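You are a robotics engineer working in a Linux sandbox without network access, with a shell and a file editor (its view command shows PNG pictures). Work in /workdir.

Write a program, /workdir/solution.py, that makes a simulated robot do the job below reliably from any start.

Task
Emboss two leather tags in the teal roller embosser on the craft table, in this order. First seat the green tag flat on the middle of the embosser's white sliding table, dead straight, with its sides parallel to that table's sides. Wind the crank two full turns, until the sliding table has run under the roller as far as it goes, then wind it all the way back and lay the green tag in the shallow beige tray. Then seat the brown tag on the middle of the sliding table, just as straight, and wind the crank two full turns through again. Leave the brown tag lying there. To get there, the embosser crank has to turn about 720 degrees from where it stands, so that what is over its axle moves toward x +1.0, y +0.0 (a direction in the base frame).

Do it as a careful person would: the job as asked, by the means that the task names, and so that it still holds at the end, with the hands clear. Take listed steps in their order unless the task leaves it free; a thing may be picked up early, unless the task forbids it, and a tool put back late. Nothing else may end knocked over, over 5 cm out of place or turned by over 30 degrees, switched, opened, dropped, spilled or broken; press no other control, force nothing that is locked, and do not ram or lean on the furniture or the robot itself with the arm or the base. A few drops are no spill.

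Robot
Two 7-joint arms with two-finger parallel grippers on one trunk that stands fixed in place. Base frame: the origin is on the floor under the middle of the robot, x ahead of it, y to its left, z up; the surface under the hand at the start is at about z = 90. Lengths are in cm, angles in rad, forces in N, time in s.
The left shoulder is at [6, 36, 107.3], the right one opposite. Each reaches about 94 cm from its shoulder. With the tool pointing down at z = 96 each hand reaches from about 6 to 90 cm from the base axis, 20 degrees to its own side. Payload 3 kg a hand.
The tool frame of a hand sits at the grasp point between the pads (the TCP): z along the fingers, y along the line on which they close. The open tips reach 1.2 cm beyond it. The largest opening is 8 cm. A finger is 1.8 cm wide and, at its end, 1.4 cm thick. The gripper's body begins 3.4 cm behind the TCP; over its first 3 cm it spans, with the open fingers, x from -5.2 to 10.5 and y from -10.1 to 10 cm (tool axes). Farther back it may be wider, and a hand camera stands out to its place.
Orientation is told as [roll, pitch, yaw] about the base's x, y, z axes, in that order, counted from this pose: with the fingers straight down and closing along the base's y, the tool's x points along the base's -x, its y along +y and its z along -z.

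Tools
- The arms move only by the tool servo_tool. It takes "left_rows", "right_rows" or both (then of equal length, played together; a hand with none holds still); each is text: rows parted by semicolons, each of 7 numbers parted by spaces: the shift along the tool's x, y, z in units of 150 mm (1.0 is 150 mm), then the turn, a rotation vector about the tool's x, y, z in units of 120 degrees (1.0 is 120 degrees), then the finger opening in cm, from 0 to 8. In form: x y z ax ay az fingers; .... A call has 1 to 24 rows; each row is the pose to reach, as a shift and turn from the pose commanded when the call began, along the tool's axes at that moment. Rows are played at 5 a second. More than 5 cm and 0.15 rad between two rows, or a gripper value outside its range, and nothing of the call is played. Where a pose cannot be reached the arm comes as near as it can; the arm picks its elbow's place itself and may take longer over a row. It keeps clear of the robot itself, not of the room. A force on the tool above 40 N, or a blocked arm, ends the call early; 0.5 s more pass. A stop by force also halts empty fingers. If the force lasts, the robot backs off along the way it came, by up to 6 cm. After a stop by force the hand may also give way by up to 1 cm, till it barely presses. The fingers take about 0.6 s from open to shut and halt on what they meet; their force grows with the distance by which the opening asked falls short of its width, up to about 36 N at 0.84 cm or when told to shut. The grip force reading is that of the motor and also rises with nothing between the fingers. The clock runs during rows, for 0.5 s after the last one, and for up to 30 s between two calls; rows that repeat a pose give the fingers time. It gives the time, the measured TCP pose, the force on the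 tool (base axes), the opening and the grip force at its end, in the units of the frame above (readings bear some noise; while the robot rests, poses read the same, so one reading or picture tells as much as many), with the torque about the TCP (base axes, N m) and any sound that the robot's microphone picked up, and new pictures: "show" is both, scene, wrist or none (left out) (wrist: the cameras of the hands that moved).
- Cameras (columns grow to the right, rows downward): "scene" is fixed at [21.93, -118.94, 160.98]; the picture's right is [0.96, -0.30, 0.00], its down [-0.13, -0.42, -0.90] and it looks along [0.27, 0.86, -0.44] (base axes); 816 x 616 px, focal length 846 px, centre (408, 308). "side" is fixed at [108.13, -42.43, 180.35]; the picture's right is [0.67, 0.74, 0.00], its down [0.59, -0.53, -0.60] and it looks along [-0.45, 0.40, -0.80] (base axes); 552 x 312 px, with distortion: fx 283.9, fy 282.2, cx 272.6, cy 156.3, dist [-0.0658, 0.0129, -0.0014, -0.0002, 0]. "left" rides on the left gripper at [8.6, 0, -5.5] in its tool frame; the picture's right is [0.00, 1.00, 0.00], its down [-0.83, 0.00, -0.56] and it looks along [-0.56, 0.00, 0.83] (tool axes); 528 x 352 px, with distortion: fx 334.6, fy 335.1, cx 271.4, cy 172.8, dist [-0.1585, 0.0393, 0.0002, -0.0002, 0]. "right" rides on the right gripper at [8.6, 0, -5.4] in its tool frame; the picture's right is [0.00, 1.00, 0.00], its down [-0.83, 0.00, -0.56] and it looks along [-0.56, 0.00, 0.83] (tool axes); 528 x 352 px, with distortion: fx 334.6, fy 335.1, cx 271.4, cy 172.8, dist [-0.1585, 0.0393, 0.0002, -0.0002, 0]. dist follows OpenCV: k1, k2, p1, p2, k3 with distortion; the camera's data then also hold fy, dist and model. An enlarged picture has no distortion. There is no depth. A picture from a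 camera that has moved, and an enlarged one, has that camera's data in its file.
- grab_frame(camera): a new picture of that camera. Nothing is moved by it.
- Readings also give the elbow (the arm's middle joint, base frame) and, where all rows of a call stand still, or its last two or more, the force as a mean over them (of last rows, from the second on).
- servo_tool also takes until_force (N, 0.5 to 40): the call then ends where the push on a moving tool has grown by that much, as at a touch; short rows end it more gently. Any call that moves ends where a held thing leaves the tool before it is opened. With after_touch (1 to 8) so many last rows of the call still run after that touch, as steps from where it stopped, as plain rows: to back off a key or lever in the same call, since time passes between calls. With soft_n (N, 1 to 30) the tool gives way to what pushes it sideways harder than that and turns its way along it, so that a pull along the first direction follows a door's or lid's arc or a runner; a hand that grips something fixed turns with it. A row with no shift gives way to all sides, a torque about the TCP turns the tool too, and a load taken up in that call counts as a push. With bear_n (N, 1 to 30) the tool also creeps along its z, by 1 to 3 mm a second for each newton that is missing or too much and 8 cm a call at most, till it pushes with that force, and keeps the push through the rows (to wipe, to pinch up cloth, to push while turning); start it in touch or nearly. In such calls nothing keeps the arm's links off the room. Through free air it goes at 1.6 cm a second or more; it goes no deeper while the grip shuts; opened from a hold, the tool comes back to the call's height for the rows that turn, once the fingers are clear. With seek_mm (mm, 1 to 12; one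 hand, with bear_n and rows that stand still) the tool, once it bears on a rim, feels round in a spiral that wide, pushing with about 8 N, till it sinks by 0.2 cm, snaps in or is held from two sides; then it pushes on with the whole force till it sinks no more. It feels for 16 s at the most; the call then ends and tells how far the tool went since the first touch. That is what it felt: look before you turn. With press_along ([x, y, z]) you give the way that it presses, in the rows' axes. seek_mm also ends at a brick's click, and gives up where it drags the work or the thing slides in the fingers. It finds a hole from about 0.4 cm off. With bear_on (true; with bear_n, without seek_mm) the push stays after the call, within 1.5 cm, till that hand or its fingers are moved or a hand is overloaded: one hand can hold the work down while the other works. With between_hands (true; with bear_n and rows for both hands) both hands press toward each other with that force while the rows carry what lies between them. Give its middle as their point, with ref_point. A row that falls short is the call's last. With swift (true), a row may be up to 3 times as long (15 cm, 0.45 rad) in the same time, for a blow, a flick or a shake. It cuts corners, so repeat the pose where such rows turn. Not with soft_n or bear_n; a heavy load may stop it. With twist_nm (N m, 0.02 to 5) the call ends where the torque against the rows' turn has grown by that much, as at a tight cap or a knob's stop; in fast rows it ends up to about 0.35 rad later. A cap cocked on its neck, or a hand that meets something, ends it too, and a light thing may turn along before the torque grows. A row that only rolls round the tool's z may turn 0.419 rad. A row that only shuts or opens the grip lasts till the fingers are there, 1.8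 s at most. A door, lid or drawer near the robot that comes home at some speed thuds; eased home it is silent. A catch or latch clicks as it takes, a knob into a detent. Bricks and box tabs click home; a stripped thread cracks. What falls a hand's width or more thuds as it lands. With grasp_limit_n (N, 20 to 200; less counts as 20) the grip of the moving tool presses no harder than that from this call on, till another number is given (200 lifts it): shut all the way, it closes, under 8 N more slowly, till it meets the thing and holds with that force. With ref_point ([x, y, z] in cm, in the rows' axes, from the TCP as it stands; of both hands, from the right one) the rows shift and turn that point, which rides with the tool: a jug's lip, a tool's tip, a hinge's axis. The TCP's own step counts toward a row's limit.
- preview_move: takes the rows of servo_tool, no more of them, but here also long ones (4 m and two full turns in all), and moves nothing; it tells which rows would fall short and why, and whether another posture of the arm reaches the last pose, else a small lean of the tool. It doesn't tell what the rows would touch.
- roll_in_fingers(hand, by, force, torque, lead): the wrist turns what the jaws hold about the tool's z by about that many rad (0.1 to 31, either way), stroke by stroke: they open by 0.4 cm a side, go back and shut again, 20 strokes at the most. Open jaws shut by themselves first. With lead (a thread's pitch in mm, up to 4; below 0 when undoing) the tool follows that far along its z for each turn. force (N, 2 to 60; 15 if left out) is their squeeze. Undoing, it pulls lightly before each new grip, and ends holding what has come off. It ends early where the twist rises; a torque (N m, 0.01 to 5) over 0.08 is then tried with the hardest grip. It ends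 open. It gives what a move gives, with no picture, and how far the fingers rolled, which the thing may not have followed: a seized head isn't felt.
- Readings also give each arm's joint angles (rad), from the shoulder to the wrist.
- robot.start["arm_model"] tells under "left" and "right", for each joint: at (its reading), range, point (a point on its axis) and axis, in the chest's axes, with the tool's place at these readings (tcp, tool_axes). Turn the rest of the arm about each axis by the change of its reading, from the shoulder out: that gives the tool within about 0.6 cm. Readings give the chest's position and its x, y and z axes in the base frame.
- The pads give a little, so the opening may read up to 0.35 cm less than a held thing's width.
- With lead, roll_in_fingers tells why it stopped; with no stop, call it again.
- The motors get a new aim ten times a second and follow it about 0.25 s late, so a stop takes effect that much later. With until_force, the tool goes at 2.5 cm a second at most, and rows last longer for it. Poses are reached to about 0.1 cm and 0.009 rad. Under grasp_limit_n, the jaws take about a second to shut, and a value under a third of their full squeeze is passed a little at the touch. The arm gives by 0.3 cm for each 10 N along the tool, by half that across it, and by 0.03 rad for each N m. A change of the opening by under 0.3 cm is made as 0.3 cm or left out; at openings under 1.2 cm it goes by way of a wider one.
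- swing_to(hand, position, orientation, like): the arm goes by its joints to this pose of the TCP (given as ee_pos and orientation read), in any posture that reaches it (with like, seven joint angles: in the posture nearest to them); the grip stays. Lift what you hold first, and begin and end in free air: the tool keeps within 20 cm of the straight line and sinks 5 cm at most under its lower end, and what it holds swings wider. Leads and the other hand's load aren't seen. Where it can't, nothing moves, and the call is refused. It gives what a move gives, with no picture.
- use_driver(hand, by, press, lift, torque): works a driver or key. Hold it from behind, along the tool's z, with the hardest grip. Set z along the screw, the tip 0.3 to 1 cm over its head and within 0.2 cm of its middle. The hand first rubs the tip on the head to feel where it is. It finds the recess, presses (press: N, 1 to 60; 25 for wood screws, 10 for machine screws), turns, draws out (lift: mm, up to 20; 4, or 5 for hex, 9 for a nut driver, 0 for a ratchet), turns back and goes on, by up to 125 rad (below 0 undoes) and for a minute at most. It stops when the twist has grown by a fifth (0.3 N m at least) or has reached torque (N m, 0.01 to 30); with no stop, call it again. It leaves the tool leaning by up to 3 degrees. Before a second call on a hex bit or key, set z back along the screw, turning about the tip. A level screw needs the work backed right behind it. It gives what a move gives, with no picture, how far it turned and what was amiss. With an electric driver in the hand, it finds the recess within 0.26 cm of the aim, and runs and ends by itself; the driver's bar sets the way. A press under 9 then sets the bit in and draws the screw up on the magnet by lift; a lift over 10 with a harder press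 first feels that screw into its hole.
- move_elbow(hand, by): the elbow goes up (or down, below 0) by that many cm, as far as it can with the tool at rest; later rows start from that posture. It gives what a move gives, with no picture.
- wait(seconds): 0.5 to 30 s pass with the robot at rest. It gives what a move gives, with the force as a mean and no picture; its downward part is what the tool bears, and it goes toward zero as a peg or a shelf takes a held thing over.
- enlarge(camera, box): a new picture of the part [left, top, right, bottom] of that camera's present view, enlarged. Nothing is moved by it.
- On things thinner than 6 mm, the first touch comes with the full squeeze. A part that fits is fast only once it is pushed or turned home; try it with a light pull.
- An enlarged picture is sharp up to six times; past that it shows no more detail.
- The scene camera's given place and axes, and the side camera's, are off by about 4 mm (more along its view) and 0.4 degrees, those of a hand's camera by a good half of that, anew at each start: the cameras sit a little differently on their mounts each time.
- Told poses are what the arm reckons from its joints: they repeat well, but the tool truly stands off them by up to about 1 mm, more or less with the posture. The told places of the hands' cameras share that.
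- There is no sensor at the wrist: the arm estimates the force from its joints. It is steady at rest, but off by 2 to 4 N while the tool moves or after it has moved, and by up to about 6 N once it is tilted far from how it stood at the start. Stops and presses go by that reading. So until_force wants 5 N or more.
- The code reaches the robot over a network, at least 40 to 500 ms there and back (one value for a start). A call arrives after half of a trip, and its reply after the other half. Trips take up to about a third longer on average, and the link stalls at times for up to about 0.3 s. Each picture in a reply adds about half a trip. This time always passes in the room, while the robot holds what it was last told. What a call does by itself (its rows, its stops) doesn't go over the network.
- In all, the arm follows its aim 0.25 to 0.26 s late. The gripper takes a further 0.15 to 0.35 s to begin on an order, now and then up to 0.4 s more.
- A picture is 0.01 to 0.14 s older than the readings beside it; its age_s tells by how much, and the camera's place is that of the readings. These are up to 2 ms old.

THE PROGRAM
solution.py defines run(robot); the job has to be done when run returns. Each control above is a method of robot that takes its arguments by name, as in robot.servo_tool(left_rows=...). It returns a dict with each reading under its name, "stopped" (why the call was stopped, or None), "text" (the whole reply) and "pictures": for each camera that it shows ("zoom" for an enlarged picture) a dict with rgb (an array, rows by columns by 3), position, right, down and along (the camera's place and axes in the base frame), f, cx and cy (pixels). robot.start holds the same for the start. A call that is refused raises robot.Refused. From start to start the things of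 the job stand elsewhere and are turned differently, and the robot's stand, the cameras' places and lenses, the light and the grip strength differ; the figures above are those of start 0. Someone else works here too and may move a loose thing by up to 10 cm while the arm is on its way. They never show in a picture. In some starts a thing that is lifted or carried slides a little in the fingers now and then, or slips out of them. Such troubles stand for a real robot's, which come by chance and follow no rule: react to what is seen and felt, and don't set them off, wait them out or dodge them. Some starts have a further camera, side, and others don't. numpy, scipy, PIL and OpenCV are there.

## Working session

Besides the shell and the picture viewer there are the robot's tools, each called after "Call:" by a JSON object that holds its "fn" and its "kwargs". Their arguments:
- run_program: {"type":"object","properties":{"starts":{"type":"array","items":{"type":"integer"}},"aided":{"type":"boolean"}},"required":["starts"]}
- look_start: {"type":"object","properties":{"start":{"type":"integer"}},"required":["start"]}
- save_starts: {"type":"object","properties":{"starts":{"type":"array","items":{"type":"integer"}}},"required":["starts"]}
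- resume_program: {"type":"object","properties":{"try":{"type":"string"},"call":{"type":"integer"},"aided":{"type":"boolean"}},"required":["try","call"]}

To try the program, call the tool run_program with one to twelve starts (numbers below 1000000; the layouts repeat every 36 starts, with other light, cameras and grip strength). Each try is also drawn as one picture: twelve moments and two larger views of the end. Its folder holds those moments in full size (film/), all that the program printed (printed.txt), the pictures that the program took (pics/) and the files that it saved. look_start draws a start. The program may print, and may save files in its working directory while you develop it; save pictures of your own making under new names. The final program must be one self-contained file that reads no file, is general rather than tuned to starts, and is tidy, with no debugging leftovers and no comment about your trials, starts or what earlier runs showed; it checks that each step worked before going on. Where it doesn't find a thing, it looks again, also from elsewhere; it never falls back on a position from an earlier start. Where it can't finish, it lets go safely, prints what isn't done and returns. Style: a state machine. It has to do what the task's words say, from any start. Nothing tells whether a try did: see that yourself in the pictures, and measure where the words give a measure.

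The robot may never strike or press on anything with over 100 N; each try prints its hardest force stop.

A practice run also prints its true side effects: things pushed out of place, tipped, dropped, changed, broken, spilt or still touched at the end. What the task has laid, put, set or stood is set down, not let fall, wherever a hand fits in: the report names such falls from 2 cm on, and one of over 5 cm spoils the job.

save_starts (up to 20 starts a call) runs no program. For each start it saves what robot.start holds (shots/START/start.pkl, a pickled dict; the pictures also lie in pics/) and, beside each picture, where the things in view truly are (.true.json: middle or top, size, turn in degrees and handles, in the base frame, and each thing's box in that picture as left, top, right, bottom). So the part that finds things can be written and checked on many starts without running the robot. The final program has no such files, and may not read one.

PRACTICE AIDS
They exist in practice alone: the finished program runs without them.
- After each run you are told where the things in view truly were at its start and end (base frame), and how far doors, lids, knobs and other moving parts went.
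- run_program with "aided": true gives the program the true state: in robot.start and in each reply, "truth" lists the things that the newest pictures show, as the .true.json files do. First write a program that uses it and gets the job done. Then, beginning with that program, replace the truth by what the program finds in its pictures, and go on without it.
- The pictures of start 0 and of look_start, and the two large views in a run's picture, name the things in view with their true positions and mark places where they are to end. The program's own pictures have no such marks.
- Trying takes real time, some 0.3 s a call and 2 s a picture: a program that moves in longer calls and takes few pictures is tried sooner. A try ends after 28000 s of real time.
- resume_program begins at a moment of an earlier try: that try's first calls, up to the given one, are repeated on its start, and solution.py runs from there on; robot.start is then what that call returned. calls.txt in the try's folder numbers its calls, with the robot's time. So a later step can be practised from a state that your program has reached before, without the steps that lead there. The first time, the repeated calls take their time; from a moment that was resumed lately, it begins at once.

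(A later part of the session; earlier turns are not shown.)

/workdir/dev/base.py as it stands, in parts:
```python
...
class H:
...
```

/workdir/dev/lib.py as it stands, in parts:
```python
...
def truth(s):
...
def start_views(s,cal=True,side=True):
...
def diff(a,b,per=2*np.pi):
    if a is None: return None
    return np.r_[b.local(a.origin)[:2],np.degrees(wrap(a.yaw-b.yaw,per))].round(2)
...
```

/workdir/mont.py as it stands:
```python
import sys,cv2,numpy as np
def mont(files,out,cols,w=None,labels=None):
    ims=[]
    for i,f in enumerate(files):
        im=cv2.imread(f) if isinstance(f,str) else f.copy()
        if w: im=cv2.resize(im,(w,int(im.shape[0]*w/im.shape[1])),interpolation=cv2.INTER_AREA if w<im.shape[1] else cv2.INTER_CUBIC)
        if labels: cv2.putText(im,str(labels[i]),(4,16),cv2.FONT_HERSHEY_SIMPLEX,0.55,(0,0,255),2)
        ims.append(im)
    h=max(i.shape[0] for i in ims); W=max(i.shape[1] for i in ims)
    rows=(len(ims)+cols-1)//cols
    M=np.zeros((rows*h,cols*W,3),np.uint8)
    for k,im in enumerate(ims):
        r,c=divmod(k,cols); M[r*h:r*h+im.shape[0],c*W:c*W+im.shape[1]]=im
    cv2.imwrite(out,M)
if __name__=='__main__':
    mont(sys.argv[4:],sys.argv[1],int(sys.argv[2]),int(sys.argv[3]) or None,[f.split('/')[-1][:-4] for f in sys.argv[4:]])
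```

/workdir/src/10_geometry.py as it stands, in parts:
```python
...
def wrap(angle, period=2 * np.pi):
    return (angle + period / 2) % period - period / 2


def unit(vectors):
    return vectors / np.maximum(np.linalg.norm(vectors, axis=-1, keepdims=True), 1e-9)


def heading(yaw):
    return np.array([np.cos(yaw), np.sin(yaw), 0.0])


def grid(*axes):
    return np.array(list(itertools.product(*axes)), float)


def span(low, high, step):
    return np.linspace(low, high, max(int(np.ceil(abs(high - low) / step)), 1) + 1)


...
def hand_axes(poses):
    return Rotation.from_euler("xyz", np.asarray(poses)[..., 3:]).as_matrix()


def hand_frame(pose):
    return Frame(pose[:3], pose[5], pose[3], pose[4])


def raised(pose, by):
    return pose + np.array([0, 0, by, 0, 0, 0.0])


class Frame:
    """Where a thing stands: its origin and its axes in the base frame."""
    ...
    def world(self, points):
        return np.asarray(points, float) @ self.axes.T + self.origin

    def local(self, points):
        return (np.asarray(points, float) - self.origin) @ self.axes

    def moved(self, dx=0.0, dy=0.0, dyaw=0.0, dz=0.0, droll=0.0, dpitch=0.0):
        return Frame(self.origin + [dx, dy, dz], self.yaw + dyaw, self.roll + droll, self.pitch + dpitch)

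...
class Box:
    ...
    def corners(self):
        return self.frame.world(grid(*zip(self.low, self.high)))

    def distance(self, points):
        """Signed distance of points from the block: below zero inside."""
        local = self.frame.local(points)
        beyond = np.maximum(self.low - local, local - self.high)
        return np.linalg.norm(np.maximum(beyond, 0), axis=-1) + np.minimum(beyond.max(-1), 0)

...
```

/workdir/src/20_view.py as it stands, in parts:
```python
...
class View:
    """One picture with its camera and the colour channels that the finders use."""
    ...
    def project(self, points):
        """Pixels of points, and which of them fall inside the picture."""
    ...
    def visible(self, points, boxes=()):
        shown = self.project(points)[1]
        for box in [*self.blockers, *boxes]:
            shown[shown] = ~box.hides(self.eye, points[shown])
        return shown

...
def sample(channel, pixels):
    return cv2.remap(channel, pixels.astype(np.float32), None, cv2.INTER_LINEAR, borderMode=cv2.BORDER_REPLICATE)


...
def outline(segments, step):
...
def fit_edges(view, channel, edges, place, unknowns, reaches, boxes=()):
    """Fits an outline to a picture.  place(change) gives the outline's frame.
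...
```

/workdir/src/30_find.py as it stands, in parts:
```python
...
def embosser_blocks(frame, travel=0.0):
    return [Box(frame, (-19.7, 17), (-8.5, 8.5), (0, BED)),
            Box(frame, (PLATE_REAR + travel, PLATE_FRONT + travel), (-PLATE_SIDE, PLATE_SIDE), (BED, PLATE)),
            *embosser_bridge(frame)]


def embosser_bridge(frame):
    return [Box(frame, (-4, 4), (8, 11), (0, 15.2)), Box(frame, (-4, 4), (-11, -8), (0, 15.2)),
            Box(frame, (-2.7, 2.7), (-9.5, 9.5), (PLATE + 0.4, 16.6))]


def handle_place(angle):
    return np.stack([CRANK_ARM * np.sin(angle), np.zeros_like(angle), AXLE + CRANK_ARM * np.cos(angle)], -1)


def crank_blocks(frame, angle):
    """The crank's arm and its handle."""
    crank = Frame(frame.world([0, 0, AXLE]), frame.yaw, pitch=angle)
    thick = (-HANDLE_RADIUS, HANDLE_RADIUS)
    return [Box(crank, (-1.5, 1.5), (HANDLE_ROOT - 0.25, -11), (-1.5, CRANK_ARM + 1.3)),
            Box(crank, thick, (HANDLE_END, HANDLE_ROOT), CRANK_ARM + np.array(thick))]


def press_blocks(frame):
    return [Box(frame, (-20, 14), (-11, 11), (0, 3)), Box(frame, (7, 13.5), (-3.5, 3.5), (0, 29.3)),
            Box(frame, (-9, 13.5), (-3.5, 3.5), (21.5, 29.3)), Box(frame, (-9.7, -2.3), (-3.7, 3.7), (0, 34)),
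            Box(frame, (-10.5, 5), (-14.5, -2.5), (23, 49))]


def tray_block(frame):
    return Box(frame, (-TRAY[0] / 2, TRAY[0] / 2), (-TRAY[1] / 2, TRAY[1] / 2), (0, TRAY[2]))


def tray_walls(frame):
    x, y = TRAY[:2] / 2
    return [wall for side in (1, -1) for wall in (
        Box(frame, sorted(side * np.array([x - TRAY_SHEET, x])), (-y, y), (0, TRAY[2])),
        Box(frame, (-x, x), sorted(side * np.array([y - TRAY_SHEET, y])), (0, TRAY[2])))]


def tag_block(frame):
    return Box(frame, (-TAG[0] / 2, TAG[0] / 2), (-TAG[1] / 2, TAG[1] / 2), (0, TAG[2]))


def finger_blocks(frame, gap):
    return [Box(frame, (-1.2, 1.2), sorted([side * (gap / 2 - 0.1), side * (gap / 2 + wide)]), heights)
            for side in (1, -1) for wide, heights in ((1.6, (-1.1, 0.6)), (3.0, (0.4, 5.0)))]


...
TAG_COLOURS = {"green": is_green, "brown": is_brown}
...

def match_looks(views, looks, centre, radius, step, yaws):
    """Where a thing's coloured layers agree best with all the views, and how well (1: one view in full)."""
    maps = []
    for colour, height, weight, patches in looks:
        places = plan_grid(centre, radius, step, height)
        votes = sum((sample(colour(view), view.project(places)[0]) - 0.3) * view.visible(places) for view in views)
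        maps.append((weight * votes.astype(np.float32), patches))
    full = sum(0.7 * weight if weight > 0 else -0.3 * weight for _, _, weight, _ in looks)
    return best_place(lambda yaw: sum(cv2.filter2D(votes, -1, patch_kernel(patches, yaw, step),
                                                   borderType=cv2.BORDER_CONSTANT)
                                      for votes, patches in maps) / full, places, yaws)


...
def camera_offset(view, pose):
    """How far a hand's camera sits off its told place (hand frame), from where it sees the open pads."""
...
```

```bash
cd /workdir; cat > src/37_fit.py <<'E'

def silhouette(box, eye, bright, step):
    """The long edges that bound a block as seen from the eye; bright is 1 where its surroundings are brighter."""
    eye, limits, segments = box.frame.local(eye), np.array([box.low, box.high]), []
    for along, across in ((0, 1), (1, 0)):
        for side, level in itertools.product((0, 1), repeat=2):
            outward = np.zeros(3)
            outward[[across, 2]] = 2 * side - 1, 2 * level - 1
            ends = np.zeros((2, 3))
            ends[:, along] = limits[:, along] + [0.5, -0.5]
            ends[:, across], ends[:, 2] = limits[side, across], limits[level, 2]
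            facing = (eye - ends[0]) * outward > 0
            if facing[across] != facing[2]:
                segments.append((*ends, bright * outward))
    return outline(segments, step)


def fit_plate(view, rough, boxes=()):
    """The embosser's frame from the edges of its white table, which has to stand at its rear stop."""
    plate = Box(rough, (PLATE_REAR, -4), (-PLATE_SIDE, PLATE_SIDE), (BED, PLATE))
    edges = silhouette(plate, view.eye, -1, 0.2)
    edges = Outline(*(column[edges.points[:, 0] < -4.2] for column in edges))
    if rough.local(view.eye)[0] > PLATE_REAR:
        edges.points[edges.points[:, 0] < PLATE_REAR + 0.1, 2] += 0.3
    fit = fit_edges(view, 300 * np.minimum(view.warm, 0.05), edges, lambda change: rough.moved(*change), 3,
                    (14, 8, 4, 3, 3), [*embosser_bridge(rough), *boxes])
    return rough.moved(*fit.change), fit


def fit_tag(view, rough, unknowns, reaches, boxes=()):
    """A tag's frame from its outline: lying flat (3 unknowns) or in any attitude (6)."""
    frame = rough
    for stage in (reaches, (2, 2)):
        start = frame
        fit = fit_edges(view, view.light, silhouette(tag_block(start), view.eye, 1, 0.15),
                        lambda change: start.moved(*change), unknowns, stage, boxes)
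        frame = start.moved(*fit.change)
    return frame, fit


def match_tag(views, colour, level, boxes, centre, radius, step):
    x, y = TAG[:2] / 2
    looks = [(TAG_COLOURS[colour], level + TAG[2], 1.0, [(0.2 - x, x - 0.2, 0.2 - y, y - 0.2)]),
             (TAG_COLOURS[colour], level + TAG[2], -1.0,
              [patch for s in (1, -1) for patch in ((*sorted([s * (x + 0.4), s * (x + 1.6)]), -y - 1, y + 1),
                                                    (-x, x, *sorted([s * (y + 0.4), s * (y + 1.6)])))])]
    frame, score = match_looks(views, looks, centre, radius, step, np.radians(np.arange(0, 180, 5)), boxes)
    return frame.moved(dz=level), score

E
python - <<'E'
s=open('src/30_find.py').read()
s=s.replace("def match_looks(views, looks, centre, radius, step, yaws):","def match_looks(views, looks, centre, radius, step, yaws, boxes=()):")
s=s.replace("""        votes = sum((sample(colour(view), view.project(places)[0]) - 0.3) * view.visible(places) for view in views)
""","""        votes = sum((sample(colour(view), view.project(places)[0]) - 0.3) * view.visible(places, boxes)
                    for view in views)
""")
open('src/30_find.py','w').write(s)
E
cat > src/40_arm.py <<'E'

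# ---------------------------------------------------------------- the arm's reach and its room

SIDES = {"left": 1, "right": -1}
SHOULDER = np.array([6.0, 36.0, 107.3])
UPPER_ARM, FOREARM, FOREARM_SLANT = 32.66, 39.28, 0.212
NECK, WRIST_OFFSET = 20.7, 8.8
LONGEST, SHORTEST = 70.3, 27.0
TWIST = (-3.5, 1.98)


def dot(a, b):
    return np.sum(a * b, -1, keepdims=True)


def shoulder_of(side):
    return SHOULDER * [1, side, 1]


def azimuth(side, places):
    offset = np.asarray(places)[..., :2] - shoulder_of(side)[:2]
    return np.arctan2(offset[..., 1], offset[..., 0])


def within_twist(side, poses):
    """The same poses with the yaw that the last joint can reach without passing its stop."""
    poses = np.array(poses, float)
    middle = azimuth(side, poses) + side * np.mean(TWIST)
    poses[..., 5] = middle + wrap(poses[..., 5] - middle)
    return poses


def arm_shape(side, poses):
    """Wrist, forearm direction and elbow of the arm with its elbow up, and the reach to spare in cm."""
    axes, shoulder = hand_axes(poses), shoulder_of(side)
    up = axes[..., 2]
    neck = poses[..., :3] + NECK * up
    forearm = unit((neck - shoulder) * [1, 1, 0])
    for _ in range(3):
        out = unit(forearm - dot(forearm, up) * up)
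        wrist = neck - WRIST_OFFSET * out
        length = np.linalg.norm(wrist - shoulder, axis=-1, keepdims=True)
        chord = (wrist - shoulder) / length
        over = unit(UP - chord[..., 2:] * chord)
        bend = np.arccos(np.clip((FOREARM ** 2 + length ** 2 - UPPER_ARM ** 2) / (2 * FOREARM * length), -1, 1))
        forearm = np.cos(bend + FOREARM_SLANT) * chord - np.sin(bend + FOREARM_SLANT) * over
    elbow = wrist - FOREARM * (np.cos(bend) * chord - np.sin(bend) * over)
    twist = np.arctan2(dot(np.cross(out, axes[..., 0]), up), dot(out, axes[..., 0]))[..., 0]
    nominal = poses[..., 5] - azimuth(side, poses)
    twist = side * (nominal + wrap(twist - nominal))
    flex = np.arccos(np.clip(-dot(forearm, up)[..., 0], -1, 1))
    spare = np.min([LONGEST - length[..., 0], length[..., 0] - SHORTEST, 20 * (flex - 0.3),
                    20 * (twist - TWIST[0]), 20 * (TWIST[1] - twist)], 0)
    return wrist, forearm, elbow, spare


def spare_reach(side, poses):
    return arm_shape(side, np.asarray(poses, float))[3]


def packed(radius, *ranges):
    """Balls (x, y, z, radius) that fill a block."""
    return grid(*(span(low + radius, high - radius, 1.4 * radius) if high - low > 2 * radius else [(low + high) / 2]
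                  for low, high in ranges), [radius])


HAND_BODY = np.vstack([packed(1.2, (-10.5, 5.2), (-10.1, 10.1), (3.4, 5.8)),
                       packed(2.6, (-10.5, 5.2), (-10.1, 10.1), (5.4, 10.6)),
                       [[6 * np.cos(a), 6 * np.sin(a), 13.2, 2.8] for a in np.arange(8) * np.pi / 4],
                       [[0, 0, 16.0, 4.6], [0, 0, NECK, 5.0]]])


def hand_balls(gap):
    fingers = [[0, side * (gap / 2 + out), z, radius] for side in (1, -1)
               for out, z, radius in ((0.7, -0.35, 0.85), (0.9, 0.7, 0.95), (1.7, 2.0, 1.15))]
    return np.vstack([fingers, HAND_BODY])


def arm_balls(side, poses, balls):
    """Centres of the hand's balls and the arm's at each pose, and their radii."""
    wrist, forearm, elbow, _ = arm_shape(side, poses)
    inward = side * unit(np.cross(wrist - shoulder_of(side), UP))
    links = [(wrist, 5.2), (wrist + 4 * inward, 5.2), (wrist + 8 * inward, 4.8), (elbow, 8.0)]
    links += [(wrist - back * forearm + aside * inward, 5.6) for back, aside in ((8, 7), (16, 4), (24, 0), (32, 0))]
    centres = np.einsum("nij,bj->nbi", hand_axes(poses), balls[:, :3]) + poses[:, None, :3]
    return (np.concatenate([centres, np.stack([centre for centre, _ in links], 1)], 1),
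            np.r_[balls[:, 3], [radius for _, radius in links]])


def room(side, poses, balls, boxes):
    """The least distance of the hand and arm from the blocks, at each pose."""
    centres, radii = arm_balls(side, np.atleast_2d(poses), balls)
    return np.min([(box.distance(centres) - radii).min(1) for box in boxes], 0)


def stretch(start, end):
    """The size of a move: its length, or its turn counted at 25 cm a radian."""
    move = np.asarray(end) - start
    return np.maximum(np.linalg.norm(move[..., :3], axis=-1), 25 * np.linalg.norm(move[..., 3:], axis=-1))


def line(start, end, step):
    """The poses after start up to end, at most step apart."""
    return start + span(0, 1, step / max(stretch(start, end), 1e-6))[1:, None] * (end - start)


def pulled_in(side, pose, height, by):
    via = pose - by * np.r_[heading(azimuth(side, pose)), 0, 0, 0]
    via[2] = max(pose[2], height)
    return via


def route(side, start, goal, balls, boxes, comfort):
    """Rows that take a hand to the goal clear of the blocks, slowly where there is little room; or None."""
    ways = [[start, goal]]
    for height in min(start[2], goal[2]) + np.array([0, 2.5, 5, 8, 12, 17, 23, 30, 40]):
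        for first, second in ((0, 0), (0, 10), (10, 0), (10, 10), (22, 22)):
            ways.append([start, pulled_in(side, start, height, first), pulled_in(side, goal, height, second), goal])
    ends = np.array([start, goal])
    least_room = min(0.6, room(side, ends, balls, boxes).min() - 0.1)
    least_reach = min(0.0, spare_reach(side, ends).min()) - 0.3
    best = (np.inf, None, None)
    for way in sorted(ways, key=lambda way: stretch(way[:-1], way[1:]).sum()):
        length = stretch(way[:-1], way[1:]).sum()
        if length >= best[0]:
            break
        poses = np.vstack([start, *(line(a, b, 1.5) for a, b in zip(way, way[1:]) if stretch(a, b) > 1e-3), goal])
        if spare_reach(side, poses).min() < least_reach:
            continue
        free = room(side, poses, balls, boxes)
        cost = length + 3 * np.sum(np.maximum(comfort - free, 0) ** 2)
        if free.min() >= least_room and cost < best[0]:
            best = (cost, poses, free)
    return None if best[1] is None else paced(*best[1:])


def paced(poses, free):
    """Rows along a path that start and stop gently, and slow down at its corners and near things."""
    steps = np.diff(poses, axis=0)
    along = np.r_[0, np.cumsum(np.maximum(stretch(0, steps), 1e-6))]
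    pace = np.clip(0.6 * free, 0.6, 3.0)
    pace[1:-1][dot(unit(steps[:-1]), unit(steps[1:]))[:, 0] < 0.8] = 0.6
    pace[[0, -1]] = 0.6
    marks = [0.0]
    while marks[-1] < along[-1]:
        marks.append(min(marks[-1] + np.sqrt(pace ** 2 + 1.2 * np.abs(along - marks[-1])).min(), along[-1]))
    return np.stack([np.interp(marks[1:], along, column) for column in poses.T], 1)

E
cat > src/50_hand.py <<'E'

# ---------------------------------------------------------------- a hand

class Stuck(Exception):
    """A step could not be carried out as planned."""


class Hand:
    """One arm: moves through poses and takes pictures."""

    def __init__(self, robot, name):
        self.robot, self.name, self.side = robot, name, SIDES[name]
        self.reading = robot.start
        self.asked_gap = OPEN
        self.camera_offset = np.zeros(3)
        self.load = np.zeros((0, 4))

    @property
    def pose(self):
        return within_twist(self.side, [*self.reading[f"{self.name}_ee_pos"], *self.reading[f"{self.name}_orientation"]])

    @property
    def gap(self):
        return self.reading[f"{self.name}_finger_gap"]

    @property
    def force(self):
        return np.array(self.reading[f"{self.name}_force"])

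    @property
    def balls(self):
        return np.vstack([hand_balls(self.gap), self.load])

    def follow(self, poses, gap=None, **limits):
        """Plays the poses as rows.  False if the move was stopped."""
        self.asked_gap = self.asked_gap if gap is None else gap
        for part in np.array_split(poses, -(-len(poses) // 24)):
            here = self.pose
            axes = hand_axes(here) @ TOOL_DOWN
            shifts = (part[:, :3] - here[:3]) @ axes / 15
            turns = Rotation.from_matrix(axes.T @ hand_axes(part) @ TOOL_DOWN).as_rotvec() / np.radians(120)
            rows = "; ".join(" ".join(f"{value:.5f}" for value in (*shift, *turn, self.asked_gap))
                             for shift, turn in zip(shifts, turns))
            self.reading = self.robot.servo_tool(**{f"{self.name}_rows": rows}, **limits)
            if self.reading["stopped"]:
                return False
            if stretch(self.pose, within_twist(self.side, part[-1])) > 1.5:
                raise Stuck(f"the {self.name} hand fell short of its pose")
        return True

    def move(self, pose, step, gap=None, **limits):
        """Goes straight to a pose near by.  False if the move was stopped."""
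        return self.follow(line(self.pose, within_twist(self.side, pose), step), gap, **limits)

    def grip(self, gap, **limits):
        self.follow(np.tile(self.pose, (4, 1)), gap, **limits)

    def view(self, picture=None):
        if picture is None:
            picture = self.robot.grab_frame(camera=self.name)["pictures"][self.name]
        frame = hand_frame(self.pose)
        return View(picture, finger_blocks(frame, self.gap), frame.axes @ self.camera_offset)

    def calibrate(self, picture):
        offset = camera_offset(View(picture), self.pose)
        if offset is not None:
            self.camera_offset = offset

E
cat > /tmp/t.py <<'E'
exec(open('/workdir/dev/lib.py').read())
for s in (0,2,5,13,34):
    d=start(s)
    for h in('left','right'):
        pose=np.r_[d[h+'_ee_pos'],d[h+'_orientation']]; w,f,e,sp=arm_shape(SIDES[h],pose)
        print(s,h,e.round(1),d[h+'_elbow'],w.round(1),np.array(d['arm_model'][h]['point'][5])+[0,0,107.3],sp.round(1))
d=pickle.load(open('/workdir/runs/003_start0/shots.pkl','rb')); T=truth(0); s0=start(0)
off=camera_offset(View(s0['pictures']['left']),np.r_[s0['left_ee_pos'],s0['left_orientation']])
for k in('l_top','l_top2','l_top3'):
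    p,r=d[k]; pose=np.r_[r['left_ee_pos'],r['left_orientation']]; f=hand_frame(pose); off2=camera_offset(View(p),pose)
    for o in(off*0,off):
        v=View(p,finger_blocks(f,8),f.axes@o); print(k,o.round(2),off2.round(2),end=' ')
        E,fit=fit_plate(v,T['E'].moved(.5,-.4,.04)); print(diff(E,T['E']),np.round(fit[1:],2))
for s in range(36):
    T=truth(s); V=start_views(s,side=False); o=[]; t0=time.time()
    for c in('green','brown'):
        f,sc=match_tag(V.values(),c,0,embosser_blocks(T['E'])+press_blocks(T['press']),T['E'].origin,60,0.5)
        o+=[c,diff(f,T[c],np.pi),round(sc,2)]
        f2,fit=fit_tag(V['left'],f,3,(8,4,2),embosser_blocks(T['E']))
        if fit.count>100: o+=[diff(f2,T[c],np.pi),np.round(fit[1:3],2)]
    print(s,*o,round(time.time()-t0,1))
E
python /tmp/t.py
```

```text
0 left [ 16.1  34.9 138.4] [16.1, 35.0, 138.41] [ 53.2  31.  150.6] [ 53.18  31.01 150.57] 6.1
0 right [ 13.  -35.5 139.2] [13.0, -35.48, 139.19] [ 52.  -32.7 142.8] [ 52.   -32.74 142.79] 12.1
2 left [ 11.2  29.8 138.9] [11.2, 29.8, 138.91] [ 35.    1.5 152.2] [ 35.06   1.48 152.18] 6.7
2 right [ -7.1 -29.7 136.6] [-8.22, -32.32, 136.5] [ 27.5 -46.4 144.8] [ 27.25 -46.95 144.81] 17.5
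5 left [ 10.2  31.3 139.3] [10.0, 31.2, 139.31] [ 35.1   3.7 152.2] [ 35.01   3.71 152.21] 7.8
5 right [ -4.5 -32.6 138. ] [-5.01, -34.5, 138.0] [ 32.4 -44.6 144.1] [ 32.27 -45.07 144.13] 19.1
13 left [ 11.4  34.2 139.5] [11.3, 34.01, 139.49] [ 48.2  22.3 146.6] [ 48.15  22.27 146.59] 11.1
13 right [ 10.5 -35.9 139.6] [10.5, -35.98, 139.6] [ 48.  -35.3 151.2] [ 48.05 -35.34 151.19] 9.5
34 left [ -6.4  31.3 137.1] [-7.19, 33.6, 137.1] [ 29.3  44.8 146.3] [ 29.16  45.35 146.3 ] 19.3
34 right [ 18.1 -26.7 136.2] [18.3, -27.01, 136.21] [ 48.5  -3.3 144.4] [ 48.56  -3.34 144.46] 5.1
l_top [0. 0. 0.] [0.13 0.15 0.02] [-0.12 -0.25 -0.36] [  1.     0.27 197.  ]
l_top [0.16 0.19 0.01] [0.13 0.15 0.02] [ 0.04 -0.06 -0.37] [  1.     0.28 197.  ]
l_top2 [0. 0. 0.] [ 0.15  0.16 -0.01] [-0.16 -0.23 -0.16] [  0.97   0.7  197.  ]
l_top2 [0.16 0.19 0.01] [ 0.15  0.16 -0.01] [ 0.   -0.04 -0.18] [  0.98   0.65 197.  ]
l_top3 [0. 0. 0.] [0.1  0.07 0.09] [-0.22 -0.28 -0.06] [  1.     0.49 197.  ]
l_top3 [0.16 0.19 0.01] [0.1  0.07 0.09] [-0.07 -0.08 -0.04] [  1.     0.32 197.  ]
0 green [0.16 0.32 0.  ] 1.53 [ 0.05  0.15 -0.27] [1.   0.19] brown [ 1.72  0.87 -1.  ] 0.96 1.1
1 green [0.59 0.25 2.  ] 1.65 [-0.02  0.06 -0.27] [1.   0.21] brown [ 0.83 -0.82  1.  ] 0.96 1.1
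2 green [-0.38  0.07 -1.  ] 1.77 [ 0.03 -0.2  -0.18] [1.   0.27] brown [ 0.21  0.16 -3.  ] 2.22 [-0.03 -0.01 -0.57] [1.   0.14] 1.0
3 green [ 0.13 -0.91 -1.  ] 1.45 [-0.01 -0.17  0.31] [1.   0.28] brown [1.47 0.98 1.  ] 0.98 1.1
4 green [ 0.16 -0.48  0.  ] 1.9 [ 0.33  0.05 -0.41] [1.   0.19] brown [-0.33  0.51  2.  ] 1.35 1.1
5 green [ 0.52  0.27 -2.  ] 1.91 [-0.06 -0.14 -0.51] [1.   0.26] brown [-0.03  0.28 -2.  ] 2.65 [ 0.14 -0.04 -0.45] [1.  0.2] 1.0
6 green [-0.99 -0.85 -2.  ] 0.97 brown [0.49 0.64 0.  ] 0.99 1.0
7 green [ 0.18 -0.41  0.  ] 1.97 [-0.1   0.19 -0.17] [1.   0.31] brown [ 0.01  0.1  -2.  ] 1.87 [ 0.14 -0.13 -0.16] [1.  0.2] 1.1
8 green [-0.23 -0.48  3.  ] 2.57 [ 0.17 -0.12  0.24] [1.   0.26] brown [ 0.36 -0.59 -5.  ] 1.86 [ 0.06  0.21 -0.08] [1.   0.27] 1.1
9 green [ 0.22  0.49 -2.  ] 1.94 [ 0.21  0.12 -0.37] [1.   0.28] brown [-0.17 -0.47  0.  ] 1.44 1.1
10 green [-0.56 -0.58  1.  ] 1.85 [ 0.04 -0.    0.31] [1.   0.23] brown [0.2  0.46 2.  ] 1.81 [-0.1   0.05 -0.25] [0.99 0.28] 1.1
11 green [-0.72 -0.85 -0.  ] 1.27 [ 0.06 -0.14 -0.3 ] [1.   0.28] brown [ -0.22  -1.4  -16.  ] 1.26 [ 0.15 -0.07 -0.26] [1.   0.17] 1.1
12 green [ 0.19 -0.16  1.  ] 2.36 [0.03 0.07 0.2 ] [1.   0.23] brown [0.55 0.24 1.  ] 1.66 [-0.11  0.03  0.11] [1.   0.24] 1.1
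13 green [0.22 0.34 2.  ] 1.44 [-0.01  0.32  0.01] [1.  0.4] brown [ 1.36 -0.05  0.  ] 1.55 [ 0.17 -0.11 -0.25] [1.   0.27] 1.1
14 green [-0.24 -0.34 -1.  ] 1.98 [ 0.05 -0.18  0.68] [1.   0.26] brown [ 0.1 -0.2 -1. ] 1.75 [0.11 0.12 0.06] [1.   0.21] 1.1
15 green [ 0.31  0.19 -2.  ] 1.7 [-0.01  0.08  0.26] [1.   0.16] brown [-0.08 -0.29  0.  ] 1.41 1.0
16 green [-0.48 -0.13 -2.  ] 2.09 [0.13 0.1  0.14] [1.   0.25] brown [-0.14 -0.53  3.  ] 1.48 [0.18 0.12 0.55] [1.   0.17] 1.0
17 green [-0.32 -0.44  1.  ] 1.8 [ 0.15 -0.31 -0.18] [1.  0.2] brown [0.93 0.91 2.  ] 1.0 1.1
18 green [-0.42  0.64  0.  ] 1.6 [-0.15 -0.12  0.26] [1.   0.21] brown [-0.02 -0.51  1.  ] 1.52 [0.14 0.05 0.56] [1.   0.19] 1.1
19 green [ 0.22 -0.59 -1.  ] 1.87 [ 0.   -0.02  0.28] [1.  0.2] brown [-0.47 -0.39 -1.  ] 1.59 [0.05 0.03 0.65] [1.   0.12] 1.1
20 green [ 0.06  0.29 -1.  ] 2.61 [ 0.08  0.1  -0.04] [0.95 0.27] brown [ 0.41 -0.07  1.  ] 1.95 [ 0.06  0.05 -0.24] [1.  0.2] 1.1
21 green [0.27 1.05 2.  ] 1.38 [ 0.14 -0.08 -0.39] [1.   0.19] brown [ 0.94 -0.02 -3.  ] 1.45 [-0.04 -0.11  0.31] [1.   0.15] 1.1
22 green [ 0.14 -0.02  0.  ] 1.89 [ 0.1   0.07 -0.03] [1.   0.31] brown [ 0.51 -0.06  2.  ] 1.9 [0.02 0.1  0.18] [1.   0.25] 1.0
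23 green [-0.07 -0.58  2.  ] 1.9 [ 0.06 -0.19  0.14] [1.  0.2] brown [ 0.4  -0.29 -1.  ] 1.44 1.1
24 green [ 0.25 -0.33 -3.  ] 1.81 [-0.1   0.13 -0.2 ] [1.   0.35] brown [-0.02  0.22  2.  ] 1.87 [-0.11 -0.04  0.08] [1.  0.2] 1.1
25 green [-0.11 -0.4  -1.  ] 1.92 [-0.07 -0.24 -0.36] [1.   0.22] brown [-0.12 -0.07  0.  ] 1.94 [-0.2   0.13 -0.42] [1.   0.19] 1.0
26 green [-0.43 -0.27  1.  ] 1.64 [0.05 0.   0.5 ] [1.   0.24] brown [-0.37 -1.01  3.  ] 1.56 [ 0.03  0.03 -0.14] [1.   0.14] 1.0
27 green [ 0.07 -0.63 -2.  ] 2.06 [-0.17 -0.14  0.46] [1.   0.26] brown [-2.29 -0.26 -1.  ] 0.98 1.1
28 green [-0.56 -0.06  1.  ] 1.75 [0.04 0.07 0.01] [1.   0.23] brown [ 1.77 -1.18  0.  ] 1.12 1.0
29 green [-0.02 -0.45  1.  ] 1.72 [-0.07  0.18 -0.05] [1.   0.26] brown [ 0.15 -0.38 -2.  ] 1.75 [-0.18  0.07 -0.42] [1.   0.17] 1.0
30 green [-0.19 -0.68 -4.  ] 2.15 [0.08 0.31 0.34] [1.   0.22] brown [ 0.33 -0.14 -1.  ] 1.2 1.1
31 green [-0.33 -0.15 -1.  ] 1.86 [-0.24  0.18 -0.06] [1.   0.24] brown [0.02 0.3  2.  ] 1.2 1.0
32 green [-0.07  0.07  2.  ] 1.4 [ 0.14 -0.    0.32] [1.   0.21] brown [-0.11  0.19 -1.  ] 0.98 1.1
33 green [ 0.2  -0.25  2.  ] 1.89 [0.01 0.07 0.  ] [1.   0.17] brown [-0.57 -0.13  2.  ] 1.02 1.0
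34 green [ 0.2  -0.47 -1.  ] 1.83 [-0.18 -0.    0.54] [1.   0.36] brown [-0.16  0.16  1.  ] 1.88 [0.03 0.04 0.31] [1.   0.23] 1.1
35 green [-0.93  0.13  0.  ] 1.54 [-0.08  0.06  0.52] [1.  0.3] brown [ 0.43 -0.56  2.  ] 1.75 [ 0.01 -0.06 -0.43] [1.   0.23] 1.1
```

```bash
cd /workdir; cat > src/60_plan.py <<'E'

# ---------------------------------------------------------------- choosing poses

GRASP_GAP, DRAG_GAP, PINCH_GAP = 7.7, 1.6, 4.5
HOVER = 2.5
CAGE_GAP, CAGE_OPEN, CAGE_DEPTH, CAGE_SIDE, CAGE_LIFT = 0.8, 5.0, 2.0, -19.4, 5.3
PINCH_HEIGHT = 2.8
LOOK_ANGLE = 0.47

# A hand's move from one pose of contact to another.
Plan = namedtuple("Plan", "cost side start end")


def pose_cost(side, poses, gap, boxes, lift=HOVER):
    """How awkward each pose is; infinite where it, or the pose over it, is out of reach or lacks room."""
    poses = within_twist(side, poses)
    spare = np.minimum(spare_reach(side, poses), spare_reach(side, raised(poses, lift)))
    cost, near = np.full(len(poses), np.inf), spare >= 0
    if near.any():
        free = room(side, poses[near], hand_balls(gap), boxes)
        cost[near] = np.where(free > 0.35, 2 * np.maximum(1.8 - free, 0) ** 2, np.inf)
    return cost + 0.3 * np.maximum(2 - spare, 0) + 0.3 * np.abs(poses[:, 5] - azimuth(side, poses))


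def tip_poses(points, yaws, pitches):
    """Hand poses whose fingertips rest on the points."""
    poses = np.zeros((len(points), 6))
    poses[:, 4], poses[:, 5] = pitches, yaws
    poses[:, :3] = points + TIP * hand_axes(poses)[:, :, 2]
    poses[:, 2] += FINGER_HALF * np.abs(np.sin(poses[:, 4]))
    return poses


def hold_poses(tag, holds):
    """Hand poses that hold a tag across its width; a hold is (turn, offset along the tag, pitch)."""
    turn, offset, pitch = holds.T
    return tip_poses(tag.world(np.outer(offset * np.cos(turn), [1, 0, 0])), tag.yaw + turn, pitch)


def higher_than(boxes, z):
    return [box for box in boxes if box.corners()[:, 2].max() > z + 0.1]


def plan_carry(tag, goals, boxes, sides):
    """The best way to take a tag to one of the goals, each a (cost, frame) pair; or None."""
    holds = grid((0, np.pi), (0, -1.2, 1.2, -2.3, 2.3, -3.2, 3.2), (0, -0.08, -0.16, -0.25, 0.12))
    plans = []
    for side in sides:
        picks = hold_poses(tag, holds)
        pick_cost = pose_cost(side, picks, GRASP_GAP, higher_than(boxes, tag.origin[2]))
        pick_cost += 0.15 * holds[:, 1] ** 2 + 12 * np.abs(holds[:, 2])
        for goal_cost, goal in goals:
            usable = np.argsort(pick_cost)[:min(np.isfinite(pick_cost).sum(), max(240 // len(goals), 4))]
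            if len(usable):
                puts = hold_poses(goal, holds[usable] * [0, 1, 1])
                cost = pick_cost[usable] + pose_cost(side, puts, GRASP_GAP, higher_than(boxes, goal.origin[2]))
                best = np.argmin(cost)
                plans.append(Plan(cost[best] + goal_cost, side, picks[usable[best]], puts[best]))
    return cheapest(plans)


def cheapest(plans):
    return min((plan for plan in plans if np.isfinite(plan.cost)), key=lambda plan: plan.cost, default=None)


def footprint(size, height):
    x, y = size[:2] / 2
    return np.vstack([grid(span(-x, x, 1), (-y, y), [height]), grid((-x, x), span(-y, y, 1), [height])])


def slides_freely(frame, move, points, boxes):
    """Whether a thing's footprint can make a move (dx, dy, dyaw) without closing in on a block."""
    path = np.array([frame.moved(*move * share).world(points) for share in span(0, 1, 0.125)])
    for box in boxes:
        free = box.distance(path).min(1)
        if free.min() < min(0.8, free[0] - 0.05):
            return False
    return True


def plan_drag(tag, goals, boxes, sides, on_table):
    """A drag with the fingertips to a spot from which the tag can be carried to a goal; or None."""
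    blocks = higher_than(boxes, tag.origin[2])
    touches = grid((0, -2.5, 2.5), (0, -1.5, 1.5), np.radians(np.arange(0, 360, 30)), (0, -0.18, -0.35))
    starts = tip_poses(tag.world(np.c_[touches[:, :2], np.full(len(touches), TAG[2])]), *touches[:, 2:].T)
    manner = 0.5 * np.hypot(*touches[:, :2].T) - 2 * touches[:, 3]
    start_costs = {side: manner + pose_cost(side, starts, DRAG_GAP, blocks) for side in sides}
    plans = []
    for length in (3, 5, 7, 10, 13, 17, 22):
        for shift in (length * heading(angle) for angle in np.radians(np.arange(0, 360, 30))):
            moved = tag.moved(*shift[:2])
            if not (on_table(moved.origin) and slides_freely(tag, shift, footprint(TAG, 0.2), blocks)):
                continue
            carry = plan_carry(moved, goals, boxes, sides)
            for side in sides if carry else ():
                usable = np.argsort(start_costs[side])[:12]
                ends = starts[usable] + np.r_[shift, 0, 0, 0]
                cost = start_costs[side][usable] + pose_cost(side, ends, DRAG_GAP, blocks)
                best = np.argmin(cost)
                plans.append(Plan(cost[best] + carry.cost + 0.25 * length, side, starts[usable[best]], ends[best]))
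        best = cheapest(plans)
        if best and best.cost < 0.6 * length + 3:
            break
    return cheapest(plans)


def crank_poses(side, embosser, angles, lift=0.0):
    """Hand poses with the crank's handle in the hollow behind the pads, leaning only as far as the reach needs."""
    angles, lift = np.broadcast_arrays(np.atleast_1d(np.asarray(angles, float)), lift)
    leans = np.arange(0, 0.55, 0.005).repeat(2) * np.tile([1, -1], 110)
    poses = np.zeros((len(angles), len(leans), 6))
    poses[..., 3], poses[..., 5] = leans, embosser.yaw + np.pi / 2
    ups = hand_axes(poses[0])[:, :, 2]
    handles = embosser.world(handle_place(angles) + [0, CAGE_SIDE, 0])
    poses[..., :3] = handles[:, None] + (lift - CAGE_DEPTH)[:, None, None] * ups
    poses = within_twist(side, poses)
    fits = (spare_reach(side, poses.reshape(-1, 6)) >= 0).reshape(poses.shape[:2])
    return poses[np.arange(len(angles)), fits.argmax(1)] if fits.any(1).all() else None


def plan_crank(embosser, boxes, sides):
    """Which hand winds the crank, and the balls that it and the handle sweep near the table; or None."""
    angles, options = np.radians(np.arange(0, 360, 6)), []
    for side in sides:
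        poses = crank_poses(side, embosser, angles)
        if poses is None or crank_poses(side, embosser, angles, CAGE_LIFT) is None:
            continue
        if room(side, poses, hand_balls(CAGE_GAP), boxes).min() > 0.35:
            options.append((np.abs(poses[:, 3]).max() - 0.002 * spare_reach(side, poses).min(), side, poses))
    if not options:
        return None
    _, side, poses = min(options, key=lambda option: option[0])
    centres, radii = arm_balls(side, poses, hand_balls(CAGE_GAP))
    handle = [embosser.world(handle_place(angles) + [0, v, 0]) for v in span(HANDLE_END + 0.8, HANDLE_ROOT + 0.8, 1)]
    sweep = np.vstack([np.c_[centres.reshape(-1, 3), np.tile(radii, len(poses))],
                       np.c_[np.vstack(handle), np.full(len(handle) * len(angles), HANDLE_RADIUS)]])
    return side, sweep[sweep[:, 2] - sweep[:, 3] < TABLE + TRAY[2] + 0.6]


def room_for_crank(tray, sweep):
    """How far the tray stays to the side of what the crank and its hand sweep."""
    return (tray_block(tray).distance(np.c_[sweep[:, :2], np.full(len(sweep), TABLE + 2)]) - sweep[:, 3]).min()


def pinch_poses(tray, pinches):
    """Hand poses that pinch the tray's wall; a pinch is (x, y, turn, pitch) in the tray's frame."""
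    points = tray.world(np.c_[pinches[:, :2], np.full(len(pinches), PINCH_HEIGHT)])
    return np.c_[points, np.zeros(len(pinches)), pinches[:, 3], tray.yaw + pinches[:, 2]]


def plan_slide(tray, wanted, sweep, fixed, boxes, sides, on_table):
    """The side and poses of a hand that slides the tray as near to the wanted frame as can be,
    and out of the crank's sweep if one is given; or None."""
    x, y = TRAY[:2] / 2 - TRAY_SHEET / 2
    pinches = np.vstack([grid((0, -4, 4, -8, 8), (-y, y), (0, np.pi), (0, -0.12)),
                         grid((-x, x), (0, -3, 3, -6, 6), (-np.pi / 2, np.pi / 2), (0, -0.12))])
    manner = 0.1 * np.abs(pinches[:, :2]).min(1) - 10 * pinches[:, 3]
    start_costs = {side: manner + pose_cost(side, pinch_poses(tray, pinches), PINCH_GAP, boxes, 3.5) for side in sides}
    base = np.r_[(wanted.origin - tray.origin)[:2], wrap(wanted.yaw - tray.yaw, np.pi)]
    extras = grid(span(-15, 15, 1), span(-15, 15, 1), np.radians(np.arange(-75, 76, 12.5)))
    for extra in extras[np.argsort(np.hypot(*extras[:, :2].T) + 9 * np.abs(extras[:, 2]))]:
        move = base + extra
        goal = tray.moved(*move)
        if sweep is not None and room_for_crank(goal, sweep) < 1.6:
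            continue
        if not (on_table(goal.origin) and slides_freely(tray, move, footprint(TRAY, 0.2), fixed)):
            continue
        shares = span(0, 1, 0.4 / max(np.hypot(*move[:2]) + 14 * abs(move[2]), 0.4))
        options = []
        for side in sides:
            for index in np.argsort(start_costs[side])[:min(np.isfinite(start_costs[side]).sum(), 16)]:
                poses = np.vstack([pinch_poses(tray.moved(*move * share), pinches[[index]]) for share in shares])
                poses = within_twist(side, poses)
                if np.abs(np.diff(poses[:, 5])).max() < 1:
                    cost = pose_cost(side, poses[::-4], PINCH_GAP, boxes, 3.5).max() + start_costs[side][index]
                    options.append((cost, side, poses))
        cost, side, poses = min(options, key=lambda option: option[0], default=(np.inf, None, None))
        if np.isfinite(cost):
            return side, poses, goal
    return None


def look_poses(target, looks):
    """Hand poses that show the target in the open part of the picture; a look is (distance, pitch, yaw)."""
    poses = np.c_[np.zeros((len(looks), 4)), looks[:, 1:]]
    lines = looks[:, :1] * [np.sin(LOOK_ANGLE), 0, -np.cos(LOOK_ANGLE)] + LENS
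    poses[:, :3] = target - np.einsum("nij,nj->ni", hand_axes(poses), lines)
    return poses

E
cat > /tmp/t.py <<'E'
exec(open('/workdir/dev/lib.py').read())
from scipy.spatial import ConvexHull
def f(p,E): return np.r_[E.local(p[:3])[:2].round(1),np.degrees([p[4],wrap(p[5]-E.yaw)]).round()]
for s in range(36):
    T=truth(s); E=T['E']; t0=time.time()
    table=Box(E,(-200,200),(-200,200),(-5,0))
    fixed=embosser_blocks(E)+press_blocks(T['press'])
    base=fixed+crank_blocks(E,0)+[table]
    pts=np.vstack([b.corners()[:,:2] for b in fixed[:1]+press_blocks(T['press'])[:1]+[tray_block(T['tray']),tag_block(T['green']),tag_block(T['brown'])]]); H=ConvexHull(pts).equations
    on=lambda p:(H@[p[0],p[1],1]).max()<0
    seat=[(0,Frame(E.world([SEAT,0,PLATE]),E.yaw))]; o=[]
    for c,other in(('green',[tag_block(T['brown'])]),('brown',[])):
        B=base+tray_walls(T['tray'])+other
        p=plan_carry(T[c],seat,B,(1,-1))
        if p: o+=[c,p.side,round(p.cost,1),f(p.end,E)[[0,2]]]
        else:
            p=plan_drag(T[c],seat,B,(1,-1),on); o+=[c,'DRAG',p and(p.side,round(p.cost,1),f(p.start,E),f(p.end,E))]
    side,sweep=plan_crank(E,fixed+[table],(1,-1)); o+=['crank',side,round(room_for_crank(T['tray'],sweep),1)]
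    if o[-1]<1:
        r=plan_slide(T['tray'],T['tray'],sweep,fixed,base,(1,-1),on)
        o+=[r and (r[0],((r[2].origin-T['tray'].origin)@E.axes)[:2].round(),round(np.degrees(r[2].yaw-T['tray'].yaw)))]
    print(s,*o,round(time.time()-t0,1),flush=True)
E
python /tmp/t.py 2>&1 | sed 's/np.float64//g; s/array//g'
```

```text
Traceback (most recent call last):
  File "/tmp/t.py", line 18, in <module>
    side,sweep=plan_crank(E,fixed+[table],(1,-1)); o+=['crank',side,round(room_for_crank(T['tray'],sweep),1)]
    ^^^^^^^^^^
TypeError: cannot unpack non-iterable NoneType object
```

```bash
cd /workdir; cat > /tmp/u.py <<'E'
exec(open('/workdir/dev/lib.py').read())
T=truth(0); E=T['E']; A=np.radians(np.arange(0,360,45))
P=crank_poses(-1,E,A); print(None if P is None else P.round(2))
p=np.array([[70,-19.4,105.5,0,0,np.pi/2]]); print(arm_shape(-1,p),within_twist(-1,p))
E
python /tmp/u.py
```

```text
[[ 70.   -19.4  105.5    0.     0.     1.57]
 [ 74.6  -19.4  103.6    0.     0.     1.57]
 [ 76.5  -19.4   99.     0.     0.     1.57]
 [ 74.6  -19.4   94.4    0.     0.     1.57]
 [ 70.   -19.4   92.5    0.     0.     1.57]
 [ 65.4  -19.4   94.4    0.     0.     1.57]
 [ 63.5  -19.4   99.     0.     0.     1.57]
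 [ 65.4  -19.4  103.6    0.     0.     1.57]]
(array([[ 61.48186685, -21.60939079, 126.2       ]]), array([[ 0.88707637,  0.23008543, -0.40019522]]), array([[ 24.21588432, -31.275255  , 133.99333144]]), array([9.94656445])) [[ 70.         -19.4        105.5          0.           0.
    1.57079633]]
```

```bash
cd /workdir; cat >> /tmp/u.py <<'E'
table=Box(E,(-200,200),(-200,200),(-5,0))
for b in embosser_blocks(E)+press_blocks(T['press'])+[table]: print(b.low,b.high,room(-1,P,hand_balls(.8),[b]).round(1))
A=np.radians(np.arange(0,360,6)); print(crank_poses(-1,E,A,5.3) is None)
E
python /tmp/u.py | tail -13; python /tmp/t.py 2>&1 | head -3; python - <<'E'
exec(open('/workdir/dev/lib.py').read())
print(truth(0)['E'].origin, TABLE)
E
```

```text
    1.57079633]]
[-19.7  -8.5   0. ] [17.   8.5  4. ] [14.7 13.4 10.6  7.3  6.4  7.3 10.6 13.4]
[-17.4  -7.5   4. ] [4.  7.5 5. ] [14.8 13.6 10.5  7.7  7.   7.7 10.5 13.6]
[-4.  8.  0.] [ 4.  11.  15.2] [22.5 21.5 19.9 18.7 18.6 18.7 19.9 21.5]
[ -4. -11.   0.] [ 4.  -8.  15.2] [ 5.4  4.1  3.2  0.6 -0.3  0.6  3.2  4.1]
[-2.7 -9.5  5.4] [ 2.7  9.5 16.6] [5.7 4.9 4.7 1.7 1.1 1.7 4.7 4.9]
[-20. -11.   0.] [14. 11.  3.] [23.1 21.8 19.1 17.1 16.6 17.1 19.1 21.8]
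[ 7.  -3.5  0. ] [13.5  3.5 29.3] [23.6 23.6 23.6 23.6 23.6 23.7 24.  23.7]
[-9.  -3.5 21.5] [13.5  3.5 29.3] [23.6 23.6 24.  25.1 25.8 25.1 24.  23.6]
[-9.7 -3.7  0. ] [-2.3  3.7 34. ] [23.4 23.4 23.4 23.4 23.4 23.4 23.4 23.4]
[-10.5 -14.5  23. ] [ 5.  -2.5 49. ] [29.6 29.6 29.9 30.2 31.3 31.3 30.2 29.6]
[-200. -200.   -5.] [200. 200.   0.] [14.3 12.4  7.8  3.2  1.3  3.2  7.8 12.4]
False
Traceback (most recent call last):
  File "/tmp/t.py", line 18, in <module>
    side,sweep=plan_crank(E,fixed+[table],(1,-1)); o+=['crank',side,round(room_for_crank(T['tray'],sweep),1)]
[70.  0. 90.] 90.0
```

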